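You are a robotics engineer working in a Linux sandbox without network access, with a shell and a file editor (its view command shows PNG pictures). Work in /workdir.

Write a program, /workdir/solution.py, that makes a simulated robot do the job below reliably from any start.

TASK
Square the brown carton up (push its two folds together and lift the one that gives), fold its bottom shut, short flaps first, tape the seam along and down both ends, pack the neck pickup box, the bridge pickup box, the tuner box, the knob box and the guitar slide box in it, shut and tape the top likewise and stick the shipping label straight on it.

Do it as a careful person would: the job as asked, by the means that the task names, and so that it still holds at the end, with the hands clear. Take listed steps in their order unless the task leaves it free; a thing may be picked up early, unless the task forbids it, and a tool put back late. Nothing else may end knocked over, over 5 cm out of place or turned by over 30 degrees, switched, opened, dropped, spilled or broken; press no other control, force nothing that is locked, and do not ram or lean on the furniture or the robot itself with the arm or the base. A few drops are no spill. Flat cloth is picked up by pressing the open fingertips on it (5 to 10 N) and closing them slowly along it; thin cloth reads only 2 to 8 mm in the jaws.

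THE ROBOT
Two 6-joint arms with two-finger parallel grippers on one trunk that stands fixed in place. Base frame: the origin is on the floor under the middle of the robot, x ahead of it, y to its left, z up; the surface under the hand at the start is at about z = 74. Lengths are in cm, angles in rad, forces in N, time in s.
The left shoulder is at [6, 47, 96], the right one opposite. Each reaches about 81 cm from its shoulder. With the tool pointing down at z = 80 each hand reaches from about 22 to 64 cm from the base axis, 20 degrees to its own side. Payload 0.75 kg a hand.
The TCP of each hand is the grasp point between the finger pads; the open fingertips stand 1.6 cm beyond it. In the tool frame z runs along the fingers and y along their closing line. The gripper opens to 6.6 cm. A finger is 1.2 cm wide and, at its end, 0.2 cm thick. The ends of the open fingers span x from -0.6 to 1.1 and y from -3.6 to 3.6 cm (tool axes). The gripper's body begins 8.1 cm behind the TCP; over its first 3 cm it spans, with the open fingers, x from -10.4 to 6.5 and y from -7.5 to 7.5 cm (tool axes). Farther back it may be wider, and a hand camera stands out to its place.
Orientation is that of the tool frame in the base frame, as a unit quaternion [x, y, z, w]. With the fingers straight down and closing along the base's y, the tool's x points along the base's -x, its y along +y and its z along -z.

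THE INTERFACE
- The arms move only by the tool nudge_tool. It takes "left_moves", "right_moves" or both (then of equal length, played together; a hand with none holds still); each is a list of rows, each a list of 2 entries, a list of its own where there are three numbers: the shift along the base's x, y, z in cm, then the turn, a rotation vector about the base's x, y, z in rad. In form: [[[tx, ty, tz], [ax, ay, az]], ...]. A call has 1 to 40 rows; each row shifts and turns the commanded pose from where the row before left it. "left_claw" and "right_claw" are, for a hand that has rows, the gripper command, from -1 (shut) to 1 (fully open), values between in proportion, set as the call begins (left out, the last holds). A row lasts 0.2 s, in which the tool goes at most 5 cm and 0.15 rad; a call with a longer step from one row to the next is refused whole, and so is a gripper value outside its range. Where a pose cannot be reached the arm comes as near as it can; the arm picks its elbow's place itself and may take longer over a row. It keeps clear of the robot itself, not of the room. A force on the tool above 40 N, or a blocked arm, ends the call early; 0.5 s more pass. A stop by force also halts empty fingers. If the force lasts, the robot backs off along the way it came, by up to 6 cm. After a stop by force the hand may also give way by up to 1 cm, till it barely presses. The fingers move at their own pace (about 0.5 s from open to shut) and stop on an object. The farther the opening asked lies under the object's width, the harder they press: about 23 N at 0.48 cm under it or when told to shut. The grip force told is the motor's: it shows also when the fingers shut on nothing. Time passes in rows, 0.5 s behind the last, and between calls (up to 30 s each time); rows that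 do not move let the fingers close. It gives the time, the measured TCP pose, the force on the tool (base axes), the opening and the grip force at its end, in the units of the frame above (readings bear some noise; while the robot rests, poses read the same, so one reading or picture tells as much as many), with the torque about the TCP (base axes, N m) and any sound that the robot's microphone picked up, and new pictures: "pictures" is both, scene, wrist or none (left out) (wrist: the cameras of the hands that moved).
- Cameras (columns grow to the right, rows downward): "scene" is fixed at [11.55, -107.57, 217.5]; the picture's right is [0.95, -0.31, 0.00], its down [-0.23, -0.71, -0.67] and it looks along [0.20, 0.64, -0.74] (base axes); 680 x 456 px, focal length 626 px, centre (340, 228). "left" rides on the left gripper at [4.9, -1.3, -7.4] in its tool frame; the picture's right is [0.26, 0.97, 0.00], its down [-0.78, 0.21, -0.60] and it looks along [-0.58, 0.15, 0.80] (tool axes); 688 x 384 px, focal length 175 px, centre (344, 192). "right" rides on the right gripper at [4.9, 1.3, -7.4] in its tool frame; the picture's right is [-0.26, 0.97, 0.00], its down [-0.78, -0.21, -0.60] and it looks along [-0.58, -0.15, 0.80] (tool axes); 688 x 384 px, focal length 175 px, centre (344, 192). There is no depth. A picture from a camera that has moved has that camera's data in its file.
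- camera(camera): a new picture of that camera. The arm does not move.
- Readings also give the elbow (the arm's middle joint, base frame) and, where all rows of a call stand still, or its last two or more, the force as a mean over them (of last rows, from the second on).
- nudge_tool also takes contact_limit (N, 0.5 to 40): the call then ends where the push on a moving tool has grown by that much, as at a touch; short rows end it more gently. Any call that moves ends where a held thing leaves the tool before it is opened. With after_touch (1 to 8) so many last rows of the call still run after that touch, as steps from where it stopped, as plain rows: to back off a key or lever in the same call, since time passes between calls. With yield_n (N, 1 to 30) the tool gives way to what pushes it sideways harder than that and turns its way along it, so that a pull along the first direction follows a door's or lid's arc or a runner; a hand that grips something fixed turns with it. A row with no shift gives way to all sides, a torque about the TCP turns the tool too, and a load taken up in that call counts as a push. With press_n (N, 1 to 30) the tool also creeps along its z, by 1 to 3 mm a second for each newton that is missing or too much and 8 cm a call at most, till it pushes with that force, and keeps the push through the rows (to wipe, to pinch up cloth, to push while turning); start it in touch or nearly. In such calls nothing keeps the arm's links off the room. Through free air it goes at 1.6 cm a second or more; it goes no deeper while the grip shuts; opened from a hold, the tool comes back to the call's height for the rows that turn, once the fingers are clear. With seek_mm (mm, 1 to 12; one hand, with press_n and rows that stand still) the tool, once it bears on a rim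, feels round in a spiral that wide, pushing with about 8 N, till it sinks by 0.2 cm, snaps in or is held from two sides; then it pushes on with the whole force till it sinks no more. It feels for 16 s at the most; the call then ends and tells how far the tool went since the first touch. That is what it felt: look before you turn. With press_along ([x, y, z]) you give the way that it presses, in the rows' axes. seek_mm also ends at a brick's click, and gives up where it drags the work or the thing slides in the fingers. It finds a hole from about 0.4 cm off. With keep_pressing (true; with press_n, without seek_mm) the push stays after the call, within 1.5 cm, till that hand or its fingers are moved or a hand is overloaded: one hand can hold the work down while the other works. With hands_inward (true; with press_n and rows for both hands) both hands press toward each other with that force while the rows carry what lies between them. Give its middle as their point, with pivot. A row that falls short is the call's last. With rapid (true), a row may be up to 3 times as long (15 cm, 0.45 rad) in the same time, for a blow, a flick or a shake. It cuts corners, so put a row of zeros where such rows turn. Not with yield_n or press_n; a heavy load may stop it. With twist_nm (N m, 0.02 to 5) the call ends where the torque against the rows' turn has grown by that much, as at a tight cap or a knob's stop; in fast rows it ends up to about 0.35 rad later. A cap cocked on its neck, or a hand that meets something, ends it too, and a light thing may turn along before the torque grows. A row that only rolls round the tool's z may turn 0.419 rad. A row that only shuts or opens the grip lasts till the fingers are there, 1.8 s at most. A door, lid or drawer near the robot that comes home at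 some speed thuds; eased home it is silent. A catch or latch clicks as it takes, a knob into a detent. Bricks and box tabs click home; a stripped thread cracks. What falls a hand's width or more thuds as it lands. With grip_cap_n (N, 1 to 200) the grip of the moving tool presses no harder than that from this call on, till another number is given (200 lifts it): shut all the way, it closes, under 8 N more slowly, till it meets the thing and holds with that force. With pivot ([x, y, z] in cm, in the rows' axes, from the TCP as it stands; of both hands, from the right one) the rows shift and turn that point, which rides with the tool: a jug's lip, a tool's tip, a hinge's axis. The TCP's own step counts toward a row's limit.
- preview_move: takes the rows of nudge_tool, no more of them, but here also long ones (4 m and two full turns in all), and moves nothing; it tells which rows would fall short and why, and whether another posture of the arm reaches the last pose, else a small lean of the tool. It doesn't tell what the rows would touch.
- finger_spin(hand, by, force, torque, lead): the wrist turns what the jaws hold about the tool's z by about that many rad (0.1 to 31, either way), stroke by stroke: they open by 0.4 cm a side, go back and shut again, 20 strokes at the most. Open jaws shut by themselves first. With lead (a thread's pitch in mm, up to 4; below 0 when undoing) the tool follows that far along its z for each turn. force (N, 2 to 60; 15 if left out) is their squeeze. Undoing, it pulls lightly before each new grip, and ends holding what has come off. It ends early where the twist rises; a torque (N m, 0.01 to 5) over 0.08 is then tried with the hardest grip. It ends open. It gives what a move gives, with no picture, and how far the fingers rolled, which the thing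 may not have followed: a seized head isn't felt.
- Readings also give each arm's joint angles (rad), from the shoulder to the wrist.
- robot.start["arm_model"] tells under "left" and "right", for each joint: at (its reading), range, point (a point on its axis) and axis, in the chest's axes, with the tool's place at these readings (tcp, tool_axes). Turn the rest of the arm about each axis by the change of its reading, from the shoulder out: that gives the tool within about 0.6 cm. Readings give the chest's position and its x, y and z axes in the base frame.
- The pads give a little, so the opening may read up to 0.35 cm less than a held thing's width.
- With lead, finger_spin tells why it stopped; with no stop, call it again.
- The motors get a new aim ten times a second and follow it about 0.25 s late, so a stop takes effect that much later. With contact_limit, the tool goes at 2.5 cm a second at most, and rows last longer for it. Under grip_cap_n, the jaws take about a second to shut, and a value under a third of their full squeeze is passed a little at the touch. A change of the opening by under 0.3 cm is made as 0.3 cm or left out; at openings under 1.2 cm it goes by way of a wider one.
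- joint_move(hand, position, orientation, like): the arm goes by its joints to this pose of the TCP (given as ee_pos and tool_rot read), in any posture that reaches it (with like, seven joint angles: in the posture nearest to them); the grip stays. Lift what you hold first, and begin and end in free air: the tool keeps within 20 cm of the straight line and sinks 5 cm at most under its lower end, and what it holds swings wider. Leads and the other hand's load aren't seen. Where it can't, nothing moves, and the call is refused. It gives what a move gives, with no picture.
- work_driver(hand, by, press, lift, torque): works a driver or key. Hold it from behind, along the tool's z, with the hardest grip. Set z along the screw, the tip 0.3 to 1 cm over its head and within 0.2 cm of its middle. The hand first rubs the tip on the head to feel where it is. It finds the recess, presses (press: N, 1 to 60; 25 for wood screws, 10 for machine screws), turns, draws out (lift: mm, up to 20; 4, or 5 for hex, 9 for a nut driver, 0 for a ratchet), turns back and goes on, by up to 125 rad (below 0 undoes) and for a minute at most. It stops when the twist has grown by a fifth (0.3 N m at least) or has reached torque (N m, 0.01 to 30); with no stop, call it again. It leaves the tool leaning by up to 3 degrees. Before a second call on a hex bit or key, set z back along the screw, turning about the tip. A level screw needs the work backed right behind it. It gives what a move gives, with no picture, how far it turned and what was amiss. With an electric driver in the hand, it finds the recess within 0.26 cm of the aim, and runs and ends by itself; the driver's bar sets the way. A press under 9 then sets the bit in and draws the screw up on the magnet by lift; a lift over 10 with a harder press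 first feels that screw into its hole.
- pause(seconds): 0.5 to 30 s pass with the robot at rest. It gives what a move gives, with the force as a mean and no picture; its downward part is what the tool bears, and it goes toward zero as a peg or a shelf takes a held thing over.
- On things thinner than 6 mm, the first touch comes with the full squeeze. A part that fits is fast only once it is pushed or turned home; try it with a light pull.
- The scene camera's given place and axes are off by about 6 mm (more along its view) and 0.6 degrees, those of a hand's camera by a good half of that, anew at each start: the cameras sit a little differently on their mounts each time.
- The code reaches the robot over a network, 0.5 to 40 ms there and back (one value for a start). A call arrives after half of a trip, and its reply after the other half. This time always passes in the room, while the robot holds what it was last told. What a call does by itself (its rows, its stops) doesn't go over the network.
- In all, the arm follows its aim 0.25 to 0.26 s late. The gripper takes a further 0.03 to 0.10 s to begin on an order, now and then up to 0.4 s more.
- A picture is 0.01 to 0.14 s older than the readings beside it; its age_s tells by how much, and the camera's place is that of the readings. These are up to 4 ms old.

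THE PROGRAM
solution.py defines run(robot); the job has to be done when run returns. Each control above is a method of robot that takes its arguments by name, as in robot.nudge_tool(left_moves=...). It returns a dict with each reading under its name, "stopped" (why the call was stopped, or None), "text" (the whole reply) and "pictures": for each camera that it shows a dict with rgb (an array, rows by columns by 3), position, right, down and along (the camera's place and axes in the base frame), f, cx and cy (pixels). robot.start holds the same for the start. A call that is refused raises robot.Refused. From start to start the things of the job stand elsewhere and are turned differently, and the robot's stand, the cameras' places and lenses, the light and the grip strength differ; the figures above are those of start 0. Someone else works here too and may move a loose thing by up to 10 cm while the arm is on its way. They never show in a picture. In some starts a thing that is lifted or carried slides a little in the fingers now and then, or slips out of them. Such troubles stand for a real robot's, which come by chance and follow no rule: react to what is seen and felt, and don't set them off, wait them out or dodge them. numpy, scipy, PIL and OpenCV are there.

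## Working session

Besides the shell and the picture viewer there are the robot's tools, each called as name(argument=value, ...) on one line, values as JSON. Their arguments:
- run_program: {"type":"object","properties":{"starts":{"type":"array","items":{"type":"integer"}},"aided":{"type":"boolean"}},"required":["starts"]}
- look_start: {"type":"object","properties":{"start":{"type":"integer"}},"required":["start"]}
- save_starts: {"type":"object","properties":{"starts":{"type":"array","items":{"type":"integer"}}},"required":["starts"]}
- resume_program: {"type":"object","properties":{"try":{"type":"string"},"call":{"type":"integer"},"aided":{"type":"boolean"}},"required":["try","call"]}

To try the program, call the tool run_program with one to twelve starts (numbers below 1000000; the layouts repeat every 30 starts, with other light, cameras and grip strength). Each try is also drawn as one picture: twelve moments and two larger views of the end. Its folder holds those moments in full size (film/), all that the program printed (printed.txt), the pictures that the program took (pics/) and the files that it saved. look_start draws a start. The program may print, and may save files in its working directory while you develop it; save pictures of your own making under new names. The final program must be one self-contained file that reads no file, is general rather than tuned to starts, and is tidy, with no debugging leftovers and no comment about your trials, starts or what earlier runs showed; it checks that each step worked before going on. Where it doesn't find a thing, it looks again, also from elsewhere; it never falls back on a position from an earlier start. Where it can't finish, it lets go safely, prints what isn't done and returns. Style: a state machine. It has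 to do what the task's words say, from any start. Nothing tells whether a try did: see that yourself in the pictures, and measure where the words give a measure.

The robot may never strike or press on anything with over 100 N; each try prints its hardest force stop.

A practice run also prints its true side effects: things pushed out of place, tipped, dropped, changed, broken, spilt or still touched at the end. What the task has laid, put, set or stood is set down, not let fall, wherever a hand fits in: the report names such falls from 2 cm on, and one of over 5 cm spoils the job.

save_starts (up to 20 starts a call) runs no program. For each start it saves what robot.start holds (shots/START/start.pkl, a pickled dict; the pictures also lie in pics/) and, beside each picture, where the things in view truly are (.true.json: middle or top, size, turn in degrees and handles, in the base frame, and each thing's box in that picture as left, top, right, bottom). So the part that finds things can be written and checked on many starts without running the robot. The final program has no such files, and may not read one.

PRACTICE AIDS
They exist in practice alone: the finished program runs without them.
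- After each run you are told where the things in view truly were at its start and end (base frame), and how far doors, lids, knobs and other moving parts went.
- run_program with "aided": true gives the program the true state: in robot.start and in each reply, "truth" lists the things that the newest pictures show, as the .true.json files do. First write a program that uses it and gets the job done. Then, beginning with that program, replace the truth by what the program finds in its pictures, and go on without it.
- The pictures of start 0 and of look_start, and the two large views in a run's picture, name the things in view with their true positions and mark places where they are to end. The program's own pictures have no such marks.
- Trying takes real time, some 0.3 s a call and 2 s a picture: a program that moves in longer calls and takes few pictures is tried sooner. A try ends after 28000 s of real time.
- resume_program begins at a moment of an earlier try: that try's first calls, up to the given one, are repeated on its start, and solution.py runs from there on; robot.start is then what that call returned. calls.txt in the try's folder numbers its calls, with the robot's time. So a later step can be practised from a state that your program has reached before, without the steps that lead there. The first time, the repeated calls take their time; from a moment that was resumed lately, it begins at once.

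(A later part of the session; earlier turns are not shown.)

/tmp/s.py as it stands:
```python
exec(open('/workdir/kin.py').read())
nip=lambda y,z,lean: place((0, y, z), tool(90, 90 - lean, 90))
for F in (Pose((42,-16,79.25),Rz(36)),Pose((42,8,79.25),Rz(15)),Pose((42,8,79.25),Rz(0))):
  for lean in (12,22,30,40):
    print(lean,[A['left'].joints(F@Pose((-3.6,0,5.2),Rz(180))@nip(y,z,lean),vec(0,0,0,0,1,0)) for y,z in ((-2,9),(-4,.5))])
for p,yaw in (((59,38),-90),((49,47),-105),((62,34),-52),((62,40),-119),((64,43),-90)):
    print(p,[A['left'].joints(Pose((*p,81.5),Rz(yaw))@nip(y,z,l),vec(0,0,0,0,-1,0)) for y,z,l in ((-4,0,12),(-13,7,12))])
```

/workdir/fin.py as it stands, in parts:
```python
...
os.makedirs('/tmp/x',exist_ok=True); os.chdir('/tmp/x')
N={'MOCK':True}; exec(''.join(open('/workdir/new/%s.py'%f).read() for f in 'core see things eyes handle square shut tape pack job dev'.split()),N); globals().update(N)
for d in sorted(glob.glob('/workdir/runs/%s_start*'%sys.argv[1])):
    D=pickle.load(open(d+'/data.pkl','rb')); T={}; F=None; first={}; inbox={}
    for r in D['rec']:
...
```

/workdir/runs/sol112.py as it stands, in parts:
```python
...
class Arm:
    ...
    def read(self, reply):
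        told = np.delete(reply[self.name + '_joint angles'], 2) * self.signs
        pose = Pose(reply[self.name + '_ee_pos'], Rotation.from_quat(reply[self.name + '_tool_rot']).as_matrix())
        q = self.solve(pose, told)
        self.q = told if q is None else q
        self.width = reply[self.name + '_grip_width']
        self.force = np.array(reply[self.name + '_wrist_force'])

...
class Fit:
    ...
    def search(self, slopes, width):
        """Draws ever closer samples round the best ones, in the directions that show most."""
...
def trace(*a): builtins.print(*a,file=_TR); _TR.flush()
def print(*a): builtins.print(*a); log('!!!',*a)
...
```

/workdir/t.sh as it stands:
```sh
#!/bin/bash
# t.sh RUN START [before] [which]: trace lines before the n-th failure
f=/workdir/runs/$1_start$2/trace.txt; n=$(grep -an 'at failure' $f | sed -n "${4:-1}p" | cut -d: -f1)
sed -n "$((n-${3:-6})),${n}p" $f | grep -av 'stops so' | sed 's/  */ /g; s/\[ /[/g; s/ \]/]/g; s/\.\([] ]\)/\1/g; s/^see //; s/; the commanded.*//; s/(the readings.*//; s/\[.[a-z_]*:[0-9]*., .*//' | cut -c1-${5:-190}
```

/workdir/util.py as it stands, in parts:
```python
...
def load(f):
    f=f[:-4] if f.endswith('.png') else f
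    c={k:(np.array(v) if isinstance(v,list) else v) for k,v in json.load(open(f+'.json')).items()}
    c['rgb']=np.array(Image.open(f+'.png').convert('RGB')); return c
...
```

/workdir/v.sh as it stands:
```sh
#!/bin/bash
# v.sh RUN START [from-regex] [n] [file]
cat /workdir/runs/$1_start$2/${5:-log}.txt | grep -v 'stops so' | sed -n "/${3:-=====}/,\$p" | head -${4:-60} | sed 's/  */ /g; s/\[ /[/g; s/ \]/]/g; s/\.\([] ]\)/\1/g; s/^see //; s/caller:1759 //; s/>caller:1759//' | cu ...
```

```bash
cd /workdir; for s in 33 37 43 47 57 59 61 62 74 75; do echo "== $s"; grep -a 'close_in:1525\|shift:154[012]' runs/112_start$s/trace.txt | grep -av 'STOP\|failure' | sed 's/  */ /g; s/\[ /[/g; s/ \]/]/g' | python3 -c "
import sys,re
o=''
for l in sys.stdin:
    m=re.findall(r'([lr])\[(.*?)\]>\[(.*?)\] F\[(.*?)\]',l); t=re.search(r'\[\S+ \S+ (\S+)\] y\S+ (t\d+)',l)
    if len(m)<2: continue
    if 'close_in' in l: o+='\n '+('flip' if 'flip' in l else 'shift')+' y%s/%s'%(m[0][1].split()[1],m[1][1].split()[1])
    o+=' | %s/%s %s'%(m[0][3].split()[1],m[1][3].split()[1],' '.join(t.groups()) if t else '')
print(o[1:])
"; done; grep -ah 'carry_flat:1289' runs/11[012]_start*/trace.txt | sed 's/  */ /g; s/\[ /[/g' | awk '{print $7}' | cut -d']' -f1 | paste - - | tr '\t' '/' | tr '\n' ' '
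```

```text
== 33
 shift y12./-11.2 | 17/-21 87.1 t0 | 10/-11 89. t1 | 21/-10 88.5 t5 | 8/-13 87.4 t2
 flip y9.7/-13.6 | 28/-14 87.1 t0
 shift y11.2/-12. | 26/-22 79.2 t0 | 8/-6 79.3 t1 | 21/-9 79.6 t2 | 16/-10 79.4 t1
 shift y9.8/-13.4 | 32/-11 79.2 t0 | 0/-10 79.6 t1 | 4/-15 79.5 t2 | 12/-16 79.5 t2
== 37
 shift y11.8/-11.7 | 18/-20 87. t1 | 12/-10 88.6 t7 | 19/-9 88.4 t6 | 6/-12 87.2 t0
 flip y9.8/-13.6 | 26/-14 87.1 t0
 shift y11.4/-11.9 | 25/-22 79.2 t0 | 8/-7 79.6 t2 | 21/-9 79.4 t1 | 17/-9 79.2 t0
 shift y9.9/-13.6 | 4/0 79.2 t0
 shift y9.8/-13.6 | 32/-13 79.2 t0 | 3/-11 79.5 t1 | 2/-9 79.6 t2 | 13/-16 79.6 t2
== 43
 shift y12./-11.2 | 16/-20 87.1 t0 | 10/-11 89.2 t0 | 21/-11 88.4 t5 | 9/-10 87.3 t1
 shift y13.2/-10. | 18/-28 87.1 t0 | 9/-11 88.6 t3 | 18/-10 88.2 t3 | 14/-13 87.1 t0
 flip y9.7/-13.3 | 22/-11 87.2 t0
 shift y11.3/-12. | 24/-22 79.2 t0 | 8/-7 79.2 t0 | 23/-11 79.3 t0 | 27/-12 79.2 t0
 shift y10./-13.2 | 30/-12 79.2 t0 | 3/-10 79.6 t1 | 1/-8 79.2 t0 | 12/-18 79.2 t0
== 47
 shift y11.8/-11.5 | 16/-19 87.1 t0 | 11/-12 89.1 t1 | 19/-8 88.3 t6 | 1/-5 87.2 t0
 flip y9.8/-13.5 | 27/-14 87.1 t0
 shift y11.4/-12. | 24/-22 79.2 t0 | 8/-7 79.3 t1 | 20/-9 79.6 t2 | 19/-10 79.5 t1
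 shift y9.7/-13.5 | 33/-12 79.2 t0 | 4/0 79.2 t0
 shift y9.6/-13.7 | 5/2 79.2 t0
 shift y9.7/-13.5 | 33/-15 79.2 t0 | 1/-12 79.5 t2 | 3/-8 79.6 t3 | 14/-16 79.6 t2
== 57
 shift y12.3/-11.4 | 17/-20 87.1 t0 | 12/-12 89.2 t1 | 22/-12 88.3 t6 | 11/-14 87.5 t4
 flip y9.8/-13.5 | 26/-13 87.2 t0
 shift y11.6/-12. | 26/-24 79.2 t0 | 10/-10 79.2 t0 | 27/-13 79.3 t0 | 27/-12 79.2 t0
 shift y9.9/-13.8 | 32/-14 79.2 t0 | 2/-12 79.6 t2 | 4/-16 79.3 t0 | 15/-18 79.2 t0
== 59
 shift y11.8/-11.7 | 18/-21 87.1 t1 | 13/-12 89. t1 | 20/-11 88.4 t6 | 8/-13 87.3 t1
 flip y9.9/-13.5 | 27/-14 87.1 t0
 shift y11.1/-12.3 | 26/-20 79.2 t0 | 12/-7 79.2 t0 | 26/-12 79.5 t1 | 24/-12 79.3 t0
 shift y9.8/-13.5 | 32/-12 79.2 t0 | 3/-10 79.6 t2 | 3/-5 79.5 t2 | 16/-14 79.5 t2
== 61
 shift y12./-11.6 | 17/-20 87.1 t1 | 13/-14 88.8 t5 | 20/-11 88.4 t6 | 9/-10 87.3 t1
 flip y9.7/-13.9 | 28/-14 87.1 t0
 shift y11.3/-12.3 | 25/-21 79.2 t0 | 8/-6 79.5 t2 | 21/-8 79.6 t2 | 18/-10 79.5 t1
 shift y9.9/-13.5 | 33/-12 79.2 t0 | 1/-9 79.5 t1 | 3/-8 79.4 t1 | 16/-16 79.5 t2
== 62
 shift y12.3/-11.2 | 16/-20 87.1 t0 | 10/-11 88.9 t3 | 22/-11 88.3 t6 | 10/-12 87.4 t2
 flip y9.7/-13.6 | 28/-13 87.2 t0
 shift y11.2/-12.1 | 24/-23 79.2 t0 | 7/-7 79.6 t2 | 20/-8 79.7 t3 | 17/-10 79.6 t2
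 shift y9.9/-13.4 | 31/-12 79.2 t0 | 0/-11 79.5 t1 | 3/-8 79.7 t3 | 13/-16 79.7 t3
== 74
 shift y12.1/-11.5 | 17/-21 87.1 t1 | 11/-14 89. t3 | 21/-11 88.3 t6 | 8/-12 87.3 t1
 flip y9.8/-13.7 | 28/-16 87.1 t0
 shift y11.4/-12.1 | 24/-22 79.2 t0 | 9/-7 79.5 t2 | 21/-10 79.5 t1 | 20/-10 79.4 t1
 shift y9.9/-13.5 | 32/-11 79.2 t0 | 0/-10 79.5 t1 | 4/-15 79.5 t2 | 13/-15 79.4 t2
== 75
 shift y11.7/-11.5 | 17/-19 87.1 t1 | 10/-11 89.1 t0 | 9/0 87.1 t0 | 7/-1 87.1 t0
 flip y9.8/-13.4 | 26/-12 87.1 t0
 shift y11.3/-12.1 | -2/0 79.2 t0
 shift y11.2/-12.1 | 29/-24 79.2 t0 | 10/-8 79.3 t0 | 22/-10 79.5 t1 | 23/-12 79.3 t0
 shift y10./-13.3 | 29/-12 79.2 t0 | 2/-9 79.6 t2 | 3/-6 79.3 t0 | 15/-15 79.2 t0
75./75.1 75.3/75.2 76.5/75.1 75.2/74.9 75.7/74.9 75.3/75.2 75.9/75.1 75.4/75.1 75.5/75.3 75.1/75.1 75.4/75.3 75.3/75.3 75.1/75. 
```

```bash
cd /workdir; ./t.sh 112 47 9 1 | cut -c1-160; ./v.sh 112 47 '^52[5-9] ' 8 trace | cut -c1-160;  ./v.sh 112 75 'shift:1538' 12 trace | cut -c1-200; grep -ah 'stow_gun:1649' runs/112_start*/trace.txt | grep -v 'TXT\|STOP\|fail' | sed 's/  */ /g; s/\[ /[/g' | cut -d' ' -f4-11 | tr '\n' '|'
```

```text
517 834 tape_seam:1660>run_tape:1630 r[1.6 26.9 16.5]>[-0.1 0.1 0.2] F[-1 -15 -4] w2.2 [42.7 -17.4 79.2] y32.9 t0 w90 [90 90 90 90]
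518 835 tape_seam:1660>run_tape:1631 r[1.6 26.3 16]>[-0.1 0.2 0.3] F[-2 -15 -4] w2.2 [42.7 -17.4 79.2] y32.9 t0 w90 [90 90 90 90]
 TXT 519 run_tape:1632 ['heard: rip']
519 838 tape_seam:1660>run_tape:1632 P5 r[0.6 25 14.6]>[0.1 1.6 1.4] F[-1 24 -7] w2.2 [42.7 -17.4 79.2] y32.9 t0 w90 [90 90 90 90]
 TXT 520 run_tape:1633 ['heard: rip, snap, rip']
520 841 tape_seam:1660>run_tape:1633 P5 r[1.1 24 11.5]>[-0.5 1.7 -0.5] F[-4 17 -3] w2.3 [42.7 -17.4 79.2] y32.9 t0 w90 [90 90 90 90]
521 843 tape_seam:1660>run_tape:1634 r[3 25.2 12.7]>[-2.6 1.4 -0.4] F[-1 -18 -3] w2.3 [42.7 -17.4 79.2] y32.9 t0 w90 [90 90 90 90]
STOP 522 tape_seam:1661>stow_gun:1649 stopped in row 4 (right hand): the force on the tool passed its limit at 40 N 
522 844 tape_seam:1661>stow_gun:1649 r[2.6 24.4 11]>[0.9 -3.4 16.2] F[-1 -14 -5] w2.3 [42.7 -17.4 79.2] y32.9 t0 w90 [90 90 90 90]
 at failure p191 [42.7 -17.4 79.2] y32.9 t0 w90 [90 90 90 90] 
526 848 unload:1822>stow_gun:1649 r[2.1 20.7 27.4]>[-0.1 -0.7 -0.1] F[1 5 -8] w2.3 [42.7 -17.4 79.2] y32.9 t0 w90 [90 90 90 90]
527 854 unload:1822>stow_gun:1650 r[1.1 -33.1 21.4]>[0.1 0.7 -0.7] F[-14 4 -6] w2.2 [42.7 -17.4 79.2] y32.9 t0 w90 [90 90 90 90]
528 856 unload:1822>stow_gun:1651 l[9.4 20.5 12.5]>[-0.4 0.1 -0.8] F[9 -7 -2] w0.0 [42.7 -17.4 79.2] y32.9 t0 w90 [90 90 90 90]
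529 861 unload:1822>stow_gun:1652 r[-19.5 -40.4 17.9]>[0.1 -0.7 0.1] F[11 0 -5] w2.2 [42.7 -17.4 79.2] y32.9 t0 w90 [90 90 90 90]
530 864 stow_gun:1654>lay_gun:1139 r[-20.1 -40.6 -1.2]>[0.5 -0.1 -0.7] F[-5 0 1] w2.2 [42.7 -17.4 79.2] y32.9 t0 w90 [90 90 90 90]
531 867 stow_gun:1654>lay_gun:1140 P5 r[-20.1 -40.9 -3.8]>[-0.2 0.2 2.6] F[-7 2 5] w2.2 [42.7 -17.4 79.2] y32.9 t0 w90 [90 90 90 90]
532 869 stow_gun:1654>lay_gun:1141 r[-19.9 -40.9 -3.7]>[-0.2 -0.1 -0.1] F[-5 1 3] w5.0 [42.7 -17.4 79.2] y32.9 t0 w90 [90 90 90 90]
533 870 stow_gun:1654>lay_gun:1143 r[-19.6 -41.4 3.8]>[-0.7 0.1 -0.6] F[7 0 -7] w5.0 [42.7 -17.4 79.2] y32.9 t0 w90 [90 90 90 90]
245 364 shift:1538>close_in:1521 l[10.7 28.5 5.7]>[0.2 -0.1 0.1] F[-1 0 4] w6.5 [42.4 0.1 87.1] y-2.8 t0 w89 [? 88 47 52]
246 366 shift:1538>close_in:1521 l[18.5 24.9 21.8]>[-7.6 4.1 -16.1] F[0 1 3] w6.5 [42.5 0.1 87.1] y-2.8 t0 w89 [88 88 47 52]
247 369 shift:1538>close_in:1521 l[0 13.7 10.3]>[-0 0.1 0] F[-8 1 1] w6.5 [42.5 0.1 87.1] y-2.8 t0 w89 [88 88 47 52]
248 371 shift:1538>close_in:1521 r[-0.4 -13.9 10.2]>[0.4 0.1 0.1] F[6 3 -3] w6.6 [42.5 0.1 87.1] y-2.8 t0 w89 [88 88 47 52]
249 372 shift:1538>close_in:1522 l[-0.1 14 3.4]>[0.1 -0.2 -0.1] F[1 0 3] w6.5 r[-0.2 -13.8 3.3]>[0.2 0 -0] F[0 1 3] w6.6 [42.5 0.1 87.1] y-2.8 t0 w89 [88 88 47 52]
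close_in:1523 #252 p108 lrs q0.76/431 m79 z3 box [42.4 -0.3 -3.1] w90 [79 80 49 54] d[-0 -0.4] -0.3 | true t0 w89 [88 88 47 52] z0.0
253 374 shift:1538>close_in:1524 l[-0.2 12.7 3.2]>[0.2 0.1 0.1] F[1 1 3] w6.5 r[0.1 -12.6 3.3]>[-0.1 -0.2 0] F[-6 -3 3] w6.6 [42.5 0.1 87.1] y-2.8 t0 w89 [88 88 47 52]
254 374 shift:1538>close_in:1524 l[0 12.9 3.1]>[-0.1 -0.1 0.2] F[-7 2 1] w6.5 [42.5 0.1 87.1] y-2.8 t0 w89 [88 88 47 52]
255 375 shift:1538>close_in:1524 l[0.1 12.7 3.3]>[-0.1 0.2 -0] F[2 -1 -5] w6.5 [42.5 0.1 87.1] y-2.8 t0 w89 [88 88 47 52]
256 377 shift:1538>close_in:1525 l[1.8 11.7 3.4]>[-2 -2.1 -0.1] F[-8 17 6] w6.6 r[1.8 -11.5 3.3]>[-1.7 2.1 -0] F[-10 -19 6] w6.6 [44 -0.1 87.1] y-2.9 t1 w90 [87 87 47 51]
257 378 tape_bottom:1914>shift:1540 l[1.8 11.8 5.4]>[-1.9 -2.1 0.4] F[2 10 -7] w6.5 r[1.8 -11.5 5.4]>[-1.6 2.1 0.4] F[1 -11 -7] w6.6 [44 -0 89.1] y-3.0 t0 w90 [87 87 46 51]
258 384 tape_bottom:1914>shift:1541 l[-5.4 -9.1 5.6]>[-0.1 0 0.2] F[-3 9 3] w6.5 r[6.5 -23.9 5.9]>[-0.1 0.1 -0.1] F[-12 0 2] w6.6 [41.6 -15.3 87.1] y36.1 t0 w90 [87 87 42 48]
r[1.6 23.5 27.5]>[-0.1 -0.4 -0.4] F[-1 -4 -9]|r[1.7 22.5 26.8]>[-0. -0.5 0.5] F[1 7 -7]|r[1.7 23.2 27.2]>[-0.3 -0.3 0. ] F[1 2|r[1.7 20.8 27.2]>[-0.1 -0.3 0.9] F[2 11 -4]|r[2.1 22.9 27.2]>[-0. -0.6 0.1] F[1 4 -7]|r[1.8 22.4 26.7]>[-0.1 -0.3 0.7] F[0 6 -8]|r[2. 22.2 26.7]>[-0.2 -0.6 0.4] F[1 6 -6]|r[2.6 24.4 11. ]>[0.9 -3.4 16.2] F[-1 -14|r[2.1 20.7 27.4]>[-0.1 -0.7 -0.1] F[1 5 -8]|r[2. 22.7 26.4]>[-0.2 -0.4 0.5] F[1 4 -9]|r[2.2 23.3 27. ]>[-0.3 -0.4 0.4] F[0 6|r[2.1 22.4 27.7]>[-0.2 -0.5 -0.1] F[1 1 -9]|r[1.9 23.2 27.1]>[-0.3 -0.5 0.1] F[2 18 0]|r[2. 23.5 26.8]>[-0.2 -0.5 0.3] F[2 7 -6]|r[2.1 22.9 26.6]>[-0.2 -0.5 0.5] F[0 2 -8]|r[1.8 21.6 26.6]>[-0.2 -0.4 0.7] F[0 3 -9]|r[1.9 23.4 26.7]>[-0. -0.7 0.2] F[0 5 -8]|r[2.1 22.3 26.7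]>[-0.3 -0.2 0.4] F[1 3 -8]|r[1.8 22. 26.7]>[-0.1 -0.7 0.5] F[1 3 -8]|r[1.6 20.1 26.9]>[-0.1 -0.3 0.7] F[3 14 -4]|r[1.9 23.3 26.8]>[-0.1 -0.4 0.4] F[2 7 -6]|r[1.8 22.3 27.3]>[-0.2 -0.4 0.4] F[0 6 -6]|r[1.3 21.6 26.7]>[0.3 -0.4 0.9] F[2 12 -5]|r[2.1 23.6 26.3]>[-0.2 -0.6 0.5] F[1 3 -8]|r[2. 21.9 26.5]>[-0.2 -0.3 0.5] F[0 5 -8]|r[1.3 23.4 25.2]>[0.1 -0.6 1.5] F[-1 -4 -6]|r[1.8 23.7 26.8]>[-0. -0.5 0.4] F[0 6 -8]|
```

```bash
cd /workdir; ./v.sh 112 75 '= square_up' 100 trace | grep -a 'pin_flat\|tube\|!!!\|lift_fold' | grep -av 'close_on\|at fail' | sed 's/square_up:[0-9]*>//' | cut -c1-150 | head -50
```

```text
48 70 pin_flat:1311 P10 r[53.1 -3.7 75.4]>[-0.1 -0.2 1.1] F[-6 -5 12] w0.0 [50.4 -6.2 74.6] y-0.1 t0 w2 [0 ? 0 0]
49 71 pin_flat:1312 l[35.9 -1.1 75.6]>[-0.1 0.5 -0.4] F[0 -1 3] w0.0 [50.4 -6.2 74.6] y-0.1 t0 w2 [0 ? 0 0]
50 74 pin_flat:1313 P5 l[35.9 -0.5 73.7]>[0.1 -0.5 1.9] F[-4 8 7] w0.0 [50.4 -6.2 74.6] y-0.0 t0 w2 [0 ? 0 0]
51 75 pin_flat:1314 l[36.2 -0.6 74.2]>[0 0 0.2] F[0 -1 -6] w0.0 [50.4 -6.2 74.6] y-0.0 t0 w2 [0 ? 0 0]
52 76 pin_flat:1314 l[36.3 -0.6 74.4]>[-0.1 0 -0] F[1 -1 -6] w0.0 [50.4 -6.2 74.6] y-0.0 t0 w2 [0 ? 0 0]
53 78 pin_flat:1315 l[38.2 -1.1 74.8]>[0.2 0.5 -0.4] F[-6 11 5] w0.0 [50.5 -6.2 74.6] y-0.1 t0 w2 [0 ? -0 0]
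54 81 pin_flat:1316 P6 l[38.3 -1.2 74.8]>[0.1 0.6 -0.4] F[-8 12 10] w0.0 [50.6 -6.2 74.6] y0.1 t0 w2 [0 ? -0 0]
55 83 pin_flat:1317 P12 l[38.4 -1.3 74.8]>[-0.1 0 0] F[-10 15 14] w0.0 [50.6 -6.2 74.6] y0.2 t0 w2 [0 ? -0 0]
56 84 pin_flat:1318 r[53.2 -3.9 78.5]>[-0.1 0.2 0.9] F[10 8 -6] w0.0 [50.7 -6.4 74.7] y0.4 t0 w2 [0 -0 0 ?]
57 87 lift_fold:1325 r[48.7 -24.6 76.8]>[0 0.1 -0.2] F[2 1 3] w6.6 [50.8 -6.4 74.7] y0.4 t0 w2 [? -0 0 ?]
58 90 lift_fold:1326 P5 r[48.7 -24.6 75.1]>[-0 0 1.7] F[0 0 5] w6.5 [50.8 -6.4 74.7] y0.4 t0 w2 [? -0 0 ?]
59 91 lift_fold:1332 r[48.8 -24.4 75.6]>[-0 -0.1 -0.2] F[6 2 -6] w6.6 [50.8 -6.4 74.7] y0.5 t0 w2 [? -0 0 ?]
60 93 lift_fold:1333 r[49.5 -23.4 75.2]>[-0.7 1.5 0.1] F[-9 -9 3] w6.6 [51 -6.4 74.7] y0.7 t0 w2 [? -0 0 ?]
61 96 lift_fold:1334 r[50.2 -23 82.9]>[-1.7 3.1 0.6] F[12 -7 -8] w6.6 [49 -5.2 83.3] y6.6 t40 w2 [? -0 0 ?]
lift_fold:1336 #64 p28 lrs REJECT q0.20/349 m-18 z9 tube [51.2 2.3 -83.5 19.1] d[3 -0.6] -0.0 true w2 z9.1
lift_fold:1336 #64 p28 lrs REJECT q0.16/432 m-25 z4 tube [52.2 1 -82.1 32] d[4 -1.9] 1.3 true w2 z9.1
65 101 lift_fold:1340 r[48.8 -24.6 76.2]>[-0.1 0.1 -0.1] F[7 4 -7] w6.6 [51.7 -4.4 74.7] y1.1 t0 w2 [1 -0 -0 0]
66 103 lift_fold:1349 l[35.1 -1.2 73.8]>[-0.7 0 1.6] F[3 -12 -8] w0.0 [51.7 -4.4 74.7] y1.1 t0 w2 [1 -0 -0 0]
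67 104 lift_fold:1350 l[35.1 -1.4 78.8]>[-0 0.1 0] F[3 -11 -7] w0.0 r[48.7 -28.7 76.3]>[0 0.1 -0.1] F[9 3 -5] w6.6 [51.7 -4.4 74.7] y1.1 t0 w2 [1 -0 -
!!! square_up: the fold did not give
square_up:1869 #77 p34 lrs q0.89/153 m37 z5 tube [51.3 3.3 -89.4 1.8] d[-0.2 -0.3] -0.5 true w2 z0.4
82 126 pin_flat:1311 P10 r[54.1 -2.2 75.3]>[-0.1 -0.1 1.4] F[-7 -7 12] w0.0 [51.7 -4.4 74.6] y1.0 t0 w2 [-0 ? 0 0]
83 127 pin_flat:1312 l[37.2 1.2 75.2]>[-0.2 -0.1 -0] F[-2 8 4] w0.0 [51.7 -4.4 74.6] y1.0 t0 w2 [0 ? -0 0]
84 130 pin_flat:1313 P5 l[37.3 1.2 73.8]>[-0.1 -0.1 1.4] F[-5 9 7] w0.0 [51.8 -4.4 74.6] y1.0 t0 w2 [-0 ? 0 0]
85 131 pin_flat:1314 l[37.5 1.1 74.4]>[-0.1 -0 0.2] F[0 0 -6] w0.0 [51.8 -4.4 74.6] y1.0 t0 w2 [-0 ? 0 0]
86 132 pin_flat:1314 l[37.3 0.8 74.7]>[0 0.2 -0.1] F[3 -7 -7] w0.0 [51.8 -4.3 74.6] y1.1 t0 w2 [-0 ? 0 0]
87 132 pin_flat:1314 l[37.4 0.9 74.7]>[-0 0.1 -0.1] F[0 1 3] w0.0 [51.8 -4.3 74.6] y1.1 t0 w2 [-0 ? 0 0]
88 133 pin_flat:1314 l[37.4 1 74.6]>[0 0.1 -0.1] F[2 -2 3] w0.0 [51.8 -4.3 74.6] y1.1 t0 w2 [-0 ? 0 0]
89 135 pin_flat:1315 l[39.4 0.9 74.3]>[0.2 0.1 0.3] F[-4 9 5] w0.0 [51.8 -4.3 74.6] y1.1 t0 w2 [0 ? -0 0]
90 138 pin_flat:1316 P6 l[39.6 0.8 74.1]>[-0 0.3 0.5] F[-9 16 11] w0.0 [51.9 -4.3 74.6] y1.2 t0 w2 [-0 ? 0 0]
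91 140 pin_flat:1317 P12 l[39.6 0.7 74.1]>[-0 0 0] F[-11 15 15] w0.0 [51.9 -4.3 74.6] y1.2 t0 w2 [0 ? -0 0]
92 141 pin_flat:1318 r[54 -2.4 77.9]>[0 0.2 1.4] F[6 6 -5] w0.0 [52.1 -4.5 74.7] y1.2 t0 w2 [-0 ? 0 0]
93 145 lift_fold:1325 r[50.4 -22.9 77.2]>[-0.2 0.2 -0.6] F[0 0 2] w6.5 [52.1 -4.6 74.7] y1.3 t0 w2 [0 -0 -0 0]
94 148 lift_fold:1326 P5 r[50.3 -22.9 75.1]>[0.2 -0 2.1] F[-6 -3 7] w6.6 [52.2 -4.6 74.7] y1.2 t0 w2 [? ? 0 0]
95 148 lift_fold:1332 r[50.4 -22.8 75.4]>[-0.1 0 0.1] F[6 2 -5] w6.5 [52.2 -4.6 74.7] y1.2 t0 w2 [? ? 0 0]
96 150 lift_fold:1333 r[50.9 -21.6 75.2]>[-0.6 1.5 0.1] F[-10 -10 4] w6.6 [52.3 -4.5 74.7] y1.6 t0 w2 [? ? 0 0]
97 154 lift_fold:1334 r[50.1 -18.2 83.4]>[-0.1 0 0.1] F[9 2 -6] w6.6 [52 -0.9 78.1] y-0.1 t9 w5 [? ? 0 0]
lift_fold:1336 #100 p40 lrs q0.50/372 m22 z19 tube [51.7 6.6 -91.3 15.4] d[-0.3 -0.5] -1.2 true w5 z2.1
101 158 lift_fold:1340 r[50.3 -22.9 76.2]>[-0 0.1 -0.1] F[6 3 -6] w6.5 [52.8 -1.2 74.7] y-0.7 t0 w2 [-1 -0 1 0]
102 160 lift_fold:1349 l[36.8 0.6 73.7]>[-1.1 0 0.8] F[3 -10 -7] w0.0 [52.8 -1.2 74.7] y-0.9 t0 w2 [? 1 -0 ?]
103 161 lift_fold:1350 l[36.4 0.4 78.5]>[0.5 0.2 0.2] F[4 -10 -7] w0.0 r[50.6 -27.1 76.4]>[-0.3 0.2 -0.1] F[10 3 -5] w6.5 [52.8 -1.2 74.7] y-0.9 t0 w2
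!!! square_up: the fold did not give
square_up:1869 #113 p46 lrs q0.89/156 m38 z2 tube [52.7 6.5 -91.4 2.1] d[-0.3 -0.2] -0.3 true w2 z0.4
find:1037 #116 p49 slr q0.88/155 m38 z2 tube [52.7 6.5 -91.5 2.1] d[-0.3 -0.2] -0.4 true w2 z0.4
carry_flat:1303 #133 p55 lrs q0.83/278 m60 z3 tube [50.6 2 -90.8 2.1] d[-0.3 -0.3] -0.3 true w2 z0.4
square_up:1869 #136 p58 lrs q0.84/276 m62 z1 tube [50.7 2 -90.7 1.9] d[-0.2 -0.3] -0.2 true w2 z0.4
141 210 pin_flat:1311 P10 r[53.6 -3.7 75.3]>[-0.1 -0.1 1.5] F[-12 -10 13] w0.0 [50.8 -5.8 74.6] y-0.5 t0 w2 [-0 1 -0 1]
142 211 pin_flat:1312 l[36.2 -0.3 75.4]>[0 0.2 -0.2] F[0 -1 4] w0.0 [50.8 -5.8 74.6] y-0.5 t0 w2 [-0 1 -0 1]
143 214 pin_flat:1313 P5 l[36.1 0 73.7]>[0.1 -0.3 1.7] F[-4 9 8] w0.0 [50.9 -5.7 74.6] y-0.4 t0 w2 [-0 1 -0 1]
144 214 pin_flat:1314 l[36.8 -0.5 74.3]>[-0.2 0.5 -0.1] F[1 0 -6] w0.0 [50.9 -5.7 74.6] y-0.5 t0 w2 [-1 ? 1 0]
```

```bash
cd /workdir; cat > /tmp/p.py <<'E'
import re,glob,sys
for d in sorted(glob.glob('/workdir/runs/11[012]_start*')+glob.glob('/workdir/runs/10[5-9]_start*')):
    try: L=open(d+'/trace.txt',errors='ignore').read().split('\n')
    except: continue
    out=''; cur=None
    for l in L:
        m=re.search(r'pin_flat:(\d+) (P\d+)? ?l\[(.*?)\]>\[(.*?)\] F\[(.*?)\]',l)
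        if m:
            p=[float(x) for x in m.group(3).split()]; g=[float(x) for x in m.group(4).split()]
            if m.group(2)=='P5': cur=[p[2]]; line=int(m.group(1))
            elif cur and int(m.group(1))==line+1: pre=p[2]-cur[0]; aim=p[2]+g[2]-cur[0]
            elif cur and int(m.group(1))==line+2: ins=p[2]-cur[0]; x0=p[0]
            elif cur and m.group(2)=='P12': out+='  fl%.1f aim%.2f pre%.1f ins%.1f pin%.1f'%(cur[0],aim,pre,ins,p[2]-cur[0]); first=True
        m=re.search(r'lift_fold:\d+ r.* (t\d+ w\d+)',l)
        if m: last=m.group(1)
        if cur and 'see lift_fold' in l and first: out+=' '+last; first=False
    if out: print(d.split('/')[-1],out)
E
python3 /tmp/p.py
```

```text
Traceback (most recent call last):
  File "/tmp/p.py", line 16, in <module>
    if cur and 'see lift_fold' in l and first: out+=' '+last; first=False
                                                        ^^^^
NameError: name 'last' is not defined. Did you mean: 'list'?
```

```bash
cd /workdir; sed -i 's/out=.., *cur=None/XX/; s/^    out=\(..\); cur=None/    out=\1; cur=None; last="?"; first=False/' /tmp/p.py; python3 /tmp/p.py
```

```text
110_start1   fl74.0 aim0.50 pre0.6 ins0.3 pin0.3 ?
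110_start10   fl74.2 aim0.50 pre0.5 ins0.3 pin0.2 ?
110_start13   fl73.9 aim0.50 pre0.2 ins0.4 pin0.3 ?
110_start16   fl74.0 aim0.50 pre0.6 ins0.3 pin0.3 ?
110_start19   fl73.7 aim0.50 pre0.5 ins0.4 pin0.2 ?
110_start2   fl73.9 aim0.60 pre0.7 ins0.4 pin0.3 ?
110_start29   fl74.2 aim0.50 pre0.5 ins0.4 pin0.3 ?
110_start4   fl73.9 aim0.50 pre0.4 ins0.3 pin0.2 ?
110_start6   fl74.0 aim0.50 pre0.5 ins0.4 pin0.3 ?
110_start8   fl73.7 aim0.50 pre0.4 ins0.4 pin0.4 ?
110_start9   fl73.9 aim0.50 pre0.6 ins0.4 pin0.3 ?
111_start31   fl73.8 aim0.60 pre0.6 ins0.8 pin0.3 ?
111_start32   fl74.2 aim0.50 pre0.6 ins0.3 pin0.3 ?
111_start34   fl73.8 aim0.60 pre0.7 ins0.4 pin0.4 ?
111_start35   fl74.2 aim0.50 pre0.6 ins0.3 pin0.3 ?
111_start36   fl74.0 aim0.50 pre0.6 ins0.3 pin0.2 ?
111_start38   fl73.8 aim0.60 pre1.2 ins0.4 pin0.3 ?
111_start39   fl73.8 aim0.50 pre0.6 ins0.4 pin0.3 ?
111_start41   fl73.7 aim0.60 pre0.7 ins0.3 pin0.2 ?  fl73.8 aim0.30 pre0.3 ins0.2 pin0.0 ?  fl73.8 aim0.70 pre0.8 ins0.5 pin0.3 ?
111_start44   fl74.1 aim0.50 pre0.5 ins0.6 pin0.3 ?
111_start45   fl73.9 aim0.50 pre0.5 ins0.5 pin0.3 ?
111_start46   fl74.2 aim0.50 pre0.6 ins1.0 pin0.3 ?
111_start49   fl73.8 aim0.60 pre0.6 ins0.4 pin0.3 ?
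112_start33   fl74.0 aim0.60 pre0.6 ins0.7 pin0.3 ?
112_start37   fl73.7 aim0.70 pre0.7 ins0.9 pin0.3 ?
112_start43   fl73.7 aim0.60 pre0.7 ins0.4 pin0.3 ?
112_start47   fl74.0 aim0.70 pre0.5 ins0.5 pin0.3 ?
112_start48   fl73.9 aim0.60 pre0.9 ins0.5 pin0.3 ?
112_start57   fl73.8 aim0.70 pre0.9 ins0.7 pin0.3 ?
112_start59   fl74.2 aim0.60 pre0.7 ins0.4 pin0.2 ?
112_start61   fl74.1 aim0.60 pre0.7 ins0.8 pin0.3 ?
112_start62   fl73.9 aim0.70 pre1.0 ins0.4 pin0.3 ?
112_start74   fl73.9 aim0.70 pre1.0 ins0.5 pin0.3 ?
112_start75   fl73.7 aim0.70 pre0.7 ins1.1 pin1.1 ?  fl73.8 aim0.70 pre0.8 ins0.5 pin0.3 ?  fl73.7 aim0.50 pre0.5 ins0.3 pin0.2 ?
```

```bash
cd /workdir; cat > /tmp/p.py <<'E'
import re,glob,sys,pickle,os,numpy as np
os.makedirs('/tmp/x',exist_ok=True); os.chdir('/tmp/x')
N={'MOCK':True}; exec(''.join(open('/workdir/new/%s.py'%f).read() for f in 'core see things eyes handle square shut tape pack job dev'.split()),N); globals().update(N)
for d in sorted(glob.glob('/workdir/runs/11[12]_start*')):
    D=pickle.load(open(d+'/data.pkl','rb')); R=D['rec']; TR={int(l.split()[0]):l for l in open(d+'/trace.txt',errors='ignore') if l.split() and l.split()[0].isdigit()}
    for i,r in enumerate(R):
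        if 'lift_fold' in r[3] and r[0]=='camera' and R[i-1][0]!='camera' and 'pin_flat' in ''.join(x[3] for x in R[i-10:i]):
            k=max(j for j in range(i) if 'pin_flat' in R[j][3])
            m=re.search(r'l\[(.*?)\].* \[(\S+ +\S+ +\S+)\] (y\S+) t',TR[k].replace('[ ','[')); tip=np.array(m.group(1).split(),float); c=np.array(m.group(2).split(),float)
            a,b=R[k-1][1],R[i-1][1]
            print(d.split('/')[-1],'tip-centre',tip-c,'F',a['left_wrist_force'],R[k][1]['left_wrist_force'],b['left_wrist_force'],'moved',np.array(b['left_ee_pos'])-a['left_ee_pos'],re.search(r'\S+ +\S+ +\S+\] y\S+ t\d+ w\d+',TR[i]).group(0))
E
python3 /tmp/p.py | sed 's/  */ /g'
```

```text
Traceback (most recent call last):
  File "/tmp/p.py", line 11, in <module>
    print(d.split('/')[-1],'tip-centre',tip-c,'F',a['left_wrist_force'],R[k][1]['left_wrist_force'],b['left_wrist_force'],'moved',np.array(b['left_ee_pos'])-a['left_ee_pos'],re.search(r'\S+ +\S+ +\S+\] y\S+ t\d+ w\d+',TR[i]).group(0))
                                                                                                                                                                              ^^^^^^^^^^^^^^^^^^^^^^^^^^^^^^^^^^^^^^^^^^^^^^^^^^^^^^^^
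AttributeError: 'NoneType' object has no attribute 'group'
```

```bash
cd /workdir; sed -i "s/re.search(r'\\\\S+ +\\\\S+ +\\\\S+\\\\] y\\\\S+ t\\\\d+ w\\\\d+',TR\[i\]).group(0)/re.findall(r' t\\\\d+ w\\\\d+',TR[i])/" /tmp/p.py; python3 /tmp/p.py | sed 's/  */ /g; s/_start/:/'
```

```text
111:31 tip-centre [-12.6 5.6 -0.6] F [-11.9, 14.9, 15.4] [-9.0, 12.7, 13.8] [-7.1, 7.2, 15.1] moved [ 0.6 -0.2 -0. ] [' t0 w26']
111:32 tip-centre [-12.7 5.5 -0.1] F [-12.0, 16.1, 14.2] [-8.5, 12.1, 14.1] [-5.6, 8.3, 14.0] moved [ 0.6 -0.4 -0. ] [' t0 w31']
111:34 tip-centre [-12.4 5.8 -0.5] F [-11.0, 16.2, 12.6] [-8.8, 14.2, 14.2] [-6.3, 8.6, 15.1] moved [ 0.6 -0.3 -0. ] [' t0 w30']
111:35 tip-centre [-12.9 4.8 -0.2] F [-10.3, 12.6, 14.1] [-8.5, 13.1, 14.3] [-5.9, 9.2, 14.2] moved [ 0.6 -0.4 0. ] [' t0 w29']
111:36 tip-centre [-13. 5.6 -0.5] F [-10.2, 16.5, 13.8] [-9.1, 13.1, 14.8] [-6.1, 9.2, 14.8] moved [ 0.6 -0.4 -0. ] [' t0 w29']
111:38 tip-centre [-12.5 4.9 -0.6] F [-9.7, 14.7, 13.1] [-9.8, 13.6, 15.3] [-5.9, 10.3, 15.4] moved [ 0.7 -0.4 0. ] [' t0 w29']
111:39 tip-centre [-12.4 5.7 -0.6] F [-10.3, 13.1, 12.8] [-9.7, 13.6, 14.6] [-5.5, 11.0, 14.8] moved [ 0.7 -0.2 0. ] [' t0 w30']
111:41 tip-centre [-12.6 5.9 -0.8] F [-10.6, 11.8, 13.4] [-9.0, 10.9, 13.6] [-8.1, 11.6, 14.2] moved [ 0.3 -0.3 -0.2] [' t0 w2']
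111:41 tip-centre [-12.9 4.6 -0.9] F [-7.7, 6.6, 12.8] [-6.5, 6.5, 14.3] [-8.5, 5.8, 15.1] moved [0.3 0.1 0. ] [' t0 w2']
111:41 tip-centre [-12.5 5.2 -0.6] F [-11.3, 16.1, 13.7] [-8.9, 12.6, 12.1] [-5.8, 7.7, 12.9] moved [ 0.6 -0.4 0. ] [' t0 w30']
111:44 tip-centre [-11.8 5.3 -0.2] F [-11.7, 15.9, 14.6] [-9.5, 11.7, 12.3] [-4.7, 7.3, 14.1] moved [ 0.8 -0.3 0. ] [' t0 w28']
111:45 tip-centre [-12.2 5.2 -0.5] F [-9.7, 14.5, 12.9] [-8.5, 12.4, 12.7] [-6.9, 8.8, 15.2] moved [ 0.5 -0.3 -0. ] [' t0 w30']
111:46 tip-centre [-12.5 5.1 -0.1] F [-11.3, 14.9, 17.8] [-8.1, 11.3, 15.2] [-5.8, 8.5, 15.2] moved [ 0.6 -0.2 -0. ] [' t0 w29']
111:49 tip-centre [-12.2 5.4 -0.6] F [-11.0, 15.0, 14.4] [-9.7, 11.0, 13.3] [-5.0, 8.5, 14.6] moved [ 0.7 -0.2 0. ] [' t0 w30']
112:33 tip-centre [-12.1 5.2 -0.3] F [-9.9, 14.5, 14.2] [-8.8, 11.6, 13.3] [-7.4, 9.5, 15.0] moved [ 0.6 -0.3 -0. ] [' t0 w29']
112:37 tip-centre [-12.7 5.6 -0.7] F [-10.3, 11.7, 14.0] [-10.4, 12.1, 13.1] [-6.0, 8.8, 15.3] moved [ 0.8 -0.3 -0. ] [' t0 w29']
112:43 tip-centre [-12.5 5.8 -0.7] F [-11.0, 16.4, 13.2] [-10.0, 11.6, 14.1] [-6.0, 8.0, 13.5] moved [ 0.6 -0.3 0. ] [' t0 w28']
112:47 tip-centre [-12.4 6. -0.3] F [-12.3, 17.3, 15.2] [-8.7, 12.2, 12.9] [-6.3, 7.9, 14.2] moved [ 0.6 -0.4 -0. ] [' t0 w30']
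112:48 tip-centre [-12. 6. -0.5] F [-8.8, 8.3, 12.2] [-8.6, 12.3, 13.8] [-5.7, 9.3, 14.3] moved [ 0.5 -0.3 -0. ] [' t0 w28']
112:57 tip-centre [-12.1 5.7 -0.6] F [-10.6, 13.1, 13.6] [-9.2, 13.1, 14.0] [-6.4, 6.7, 15.0] moved [ 0.8 -0.3 -0. ] [' t0 w28']
112:59 tip-centre [-12.5 5.6 -0.3] F [-12.6, 13.5, 14.8] [-8.5, 10.8, 13.1] [-7.1, 8.0, 15.4] moved [ 0.7 -0.3 0. ] [' t0 w29']
112:61 tip-centre [-12.5 5.4 -0.3] F [-12.1, 14.6, 14.6] [-9.3, 10.7, 12.8] [-6.2, 8.3, 13.5] moved [ 0.6 -0.3 0. ] [' t0 w31']
112:62 tip-centre [-12.5 5.5 -0.5] F [-10.1, 12.3, 12.3] [-8.0, 13.0, 11.4] [-7.3, 10.1, 15.1] moved [ 0.6 -0.4 0. ] [' t0 w30']
112:74 tip-centre [-11.9 5.8 -0.4] F [-11.1, 15.2, 13.7] [-8.8, 12.5, 13.1] [-6.1, 6.0, 13.9] moved [ 0.7 -0.4 0. ] [' t0 w30']
112:75 tip-centre [-12.2 4.9 0.2] F [-10.1, 15.1, 13.6] [-7.6, 12.7, 13.7] [-5.2, 10.4, 14.9] moved [ 0.8 -0.1 0. ] [' t40 w2']
112:75 tip-centre [-12.3 5. -0.5] F [-10.9, 15.4, 14.8] [-8.3, 9.9, 13.4] [-6.6, 9.5, 13.8] moved [ 0.5 -0.2 -0.3] [' t9 w5']
112:75 tip-centre [-12.8 5.2 -0.7] F [-10.8, 13.2, 14.4] [-9.2, 11.3, 14.0] [-9.4, 12.8, 15.0] moved [ 0.4 -0.3 0. ] [' t1 w31']
```

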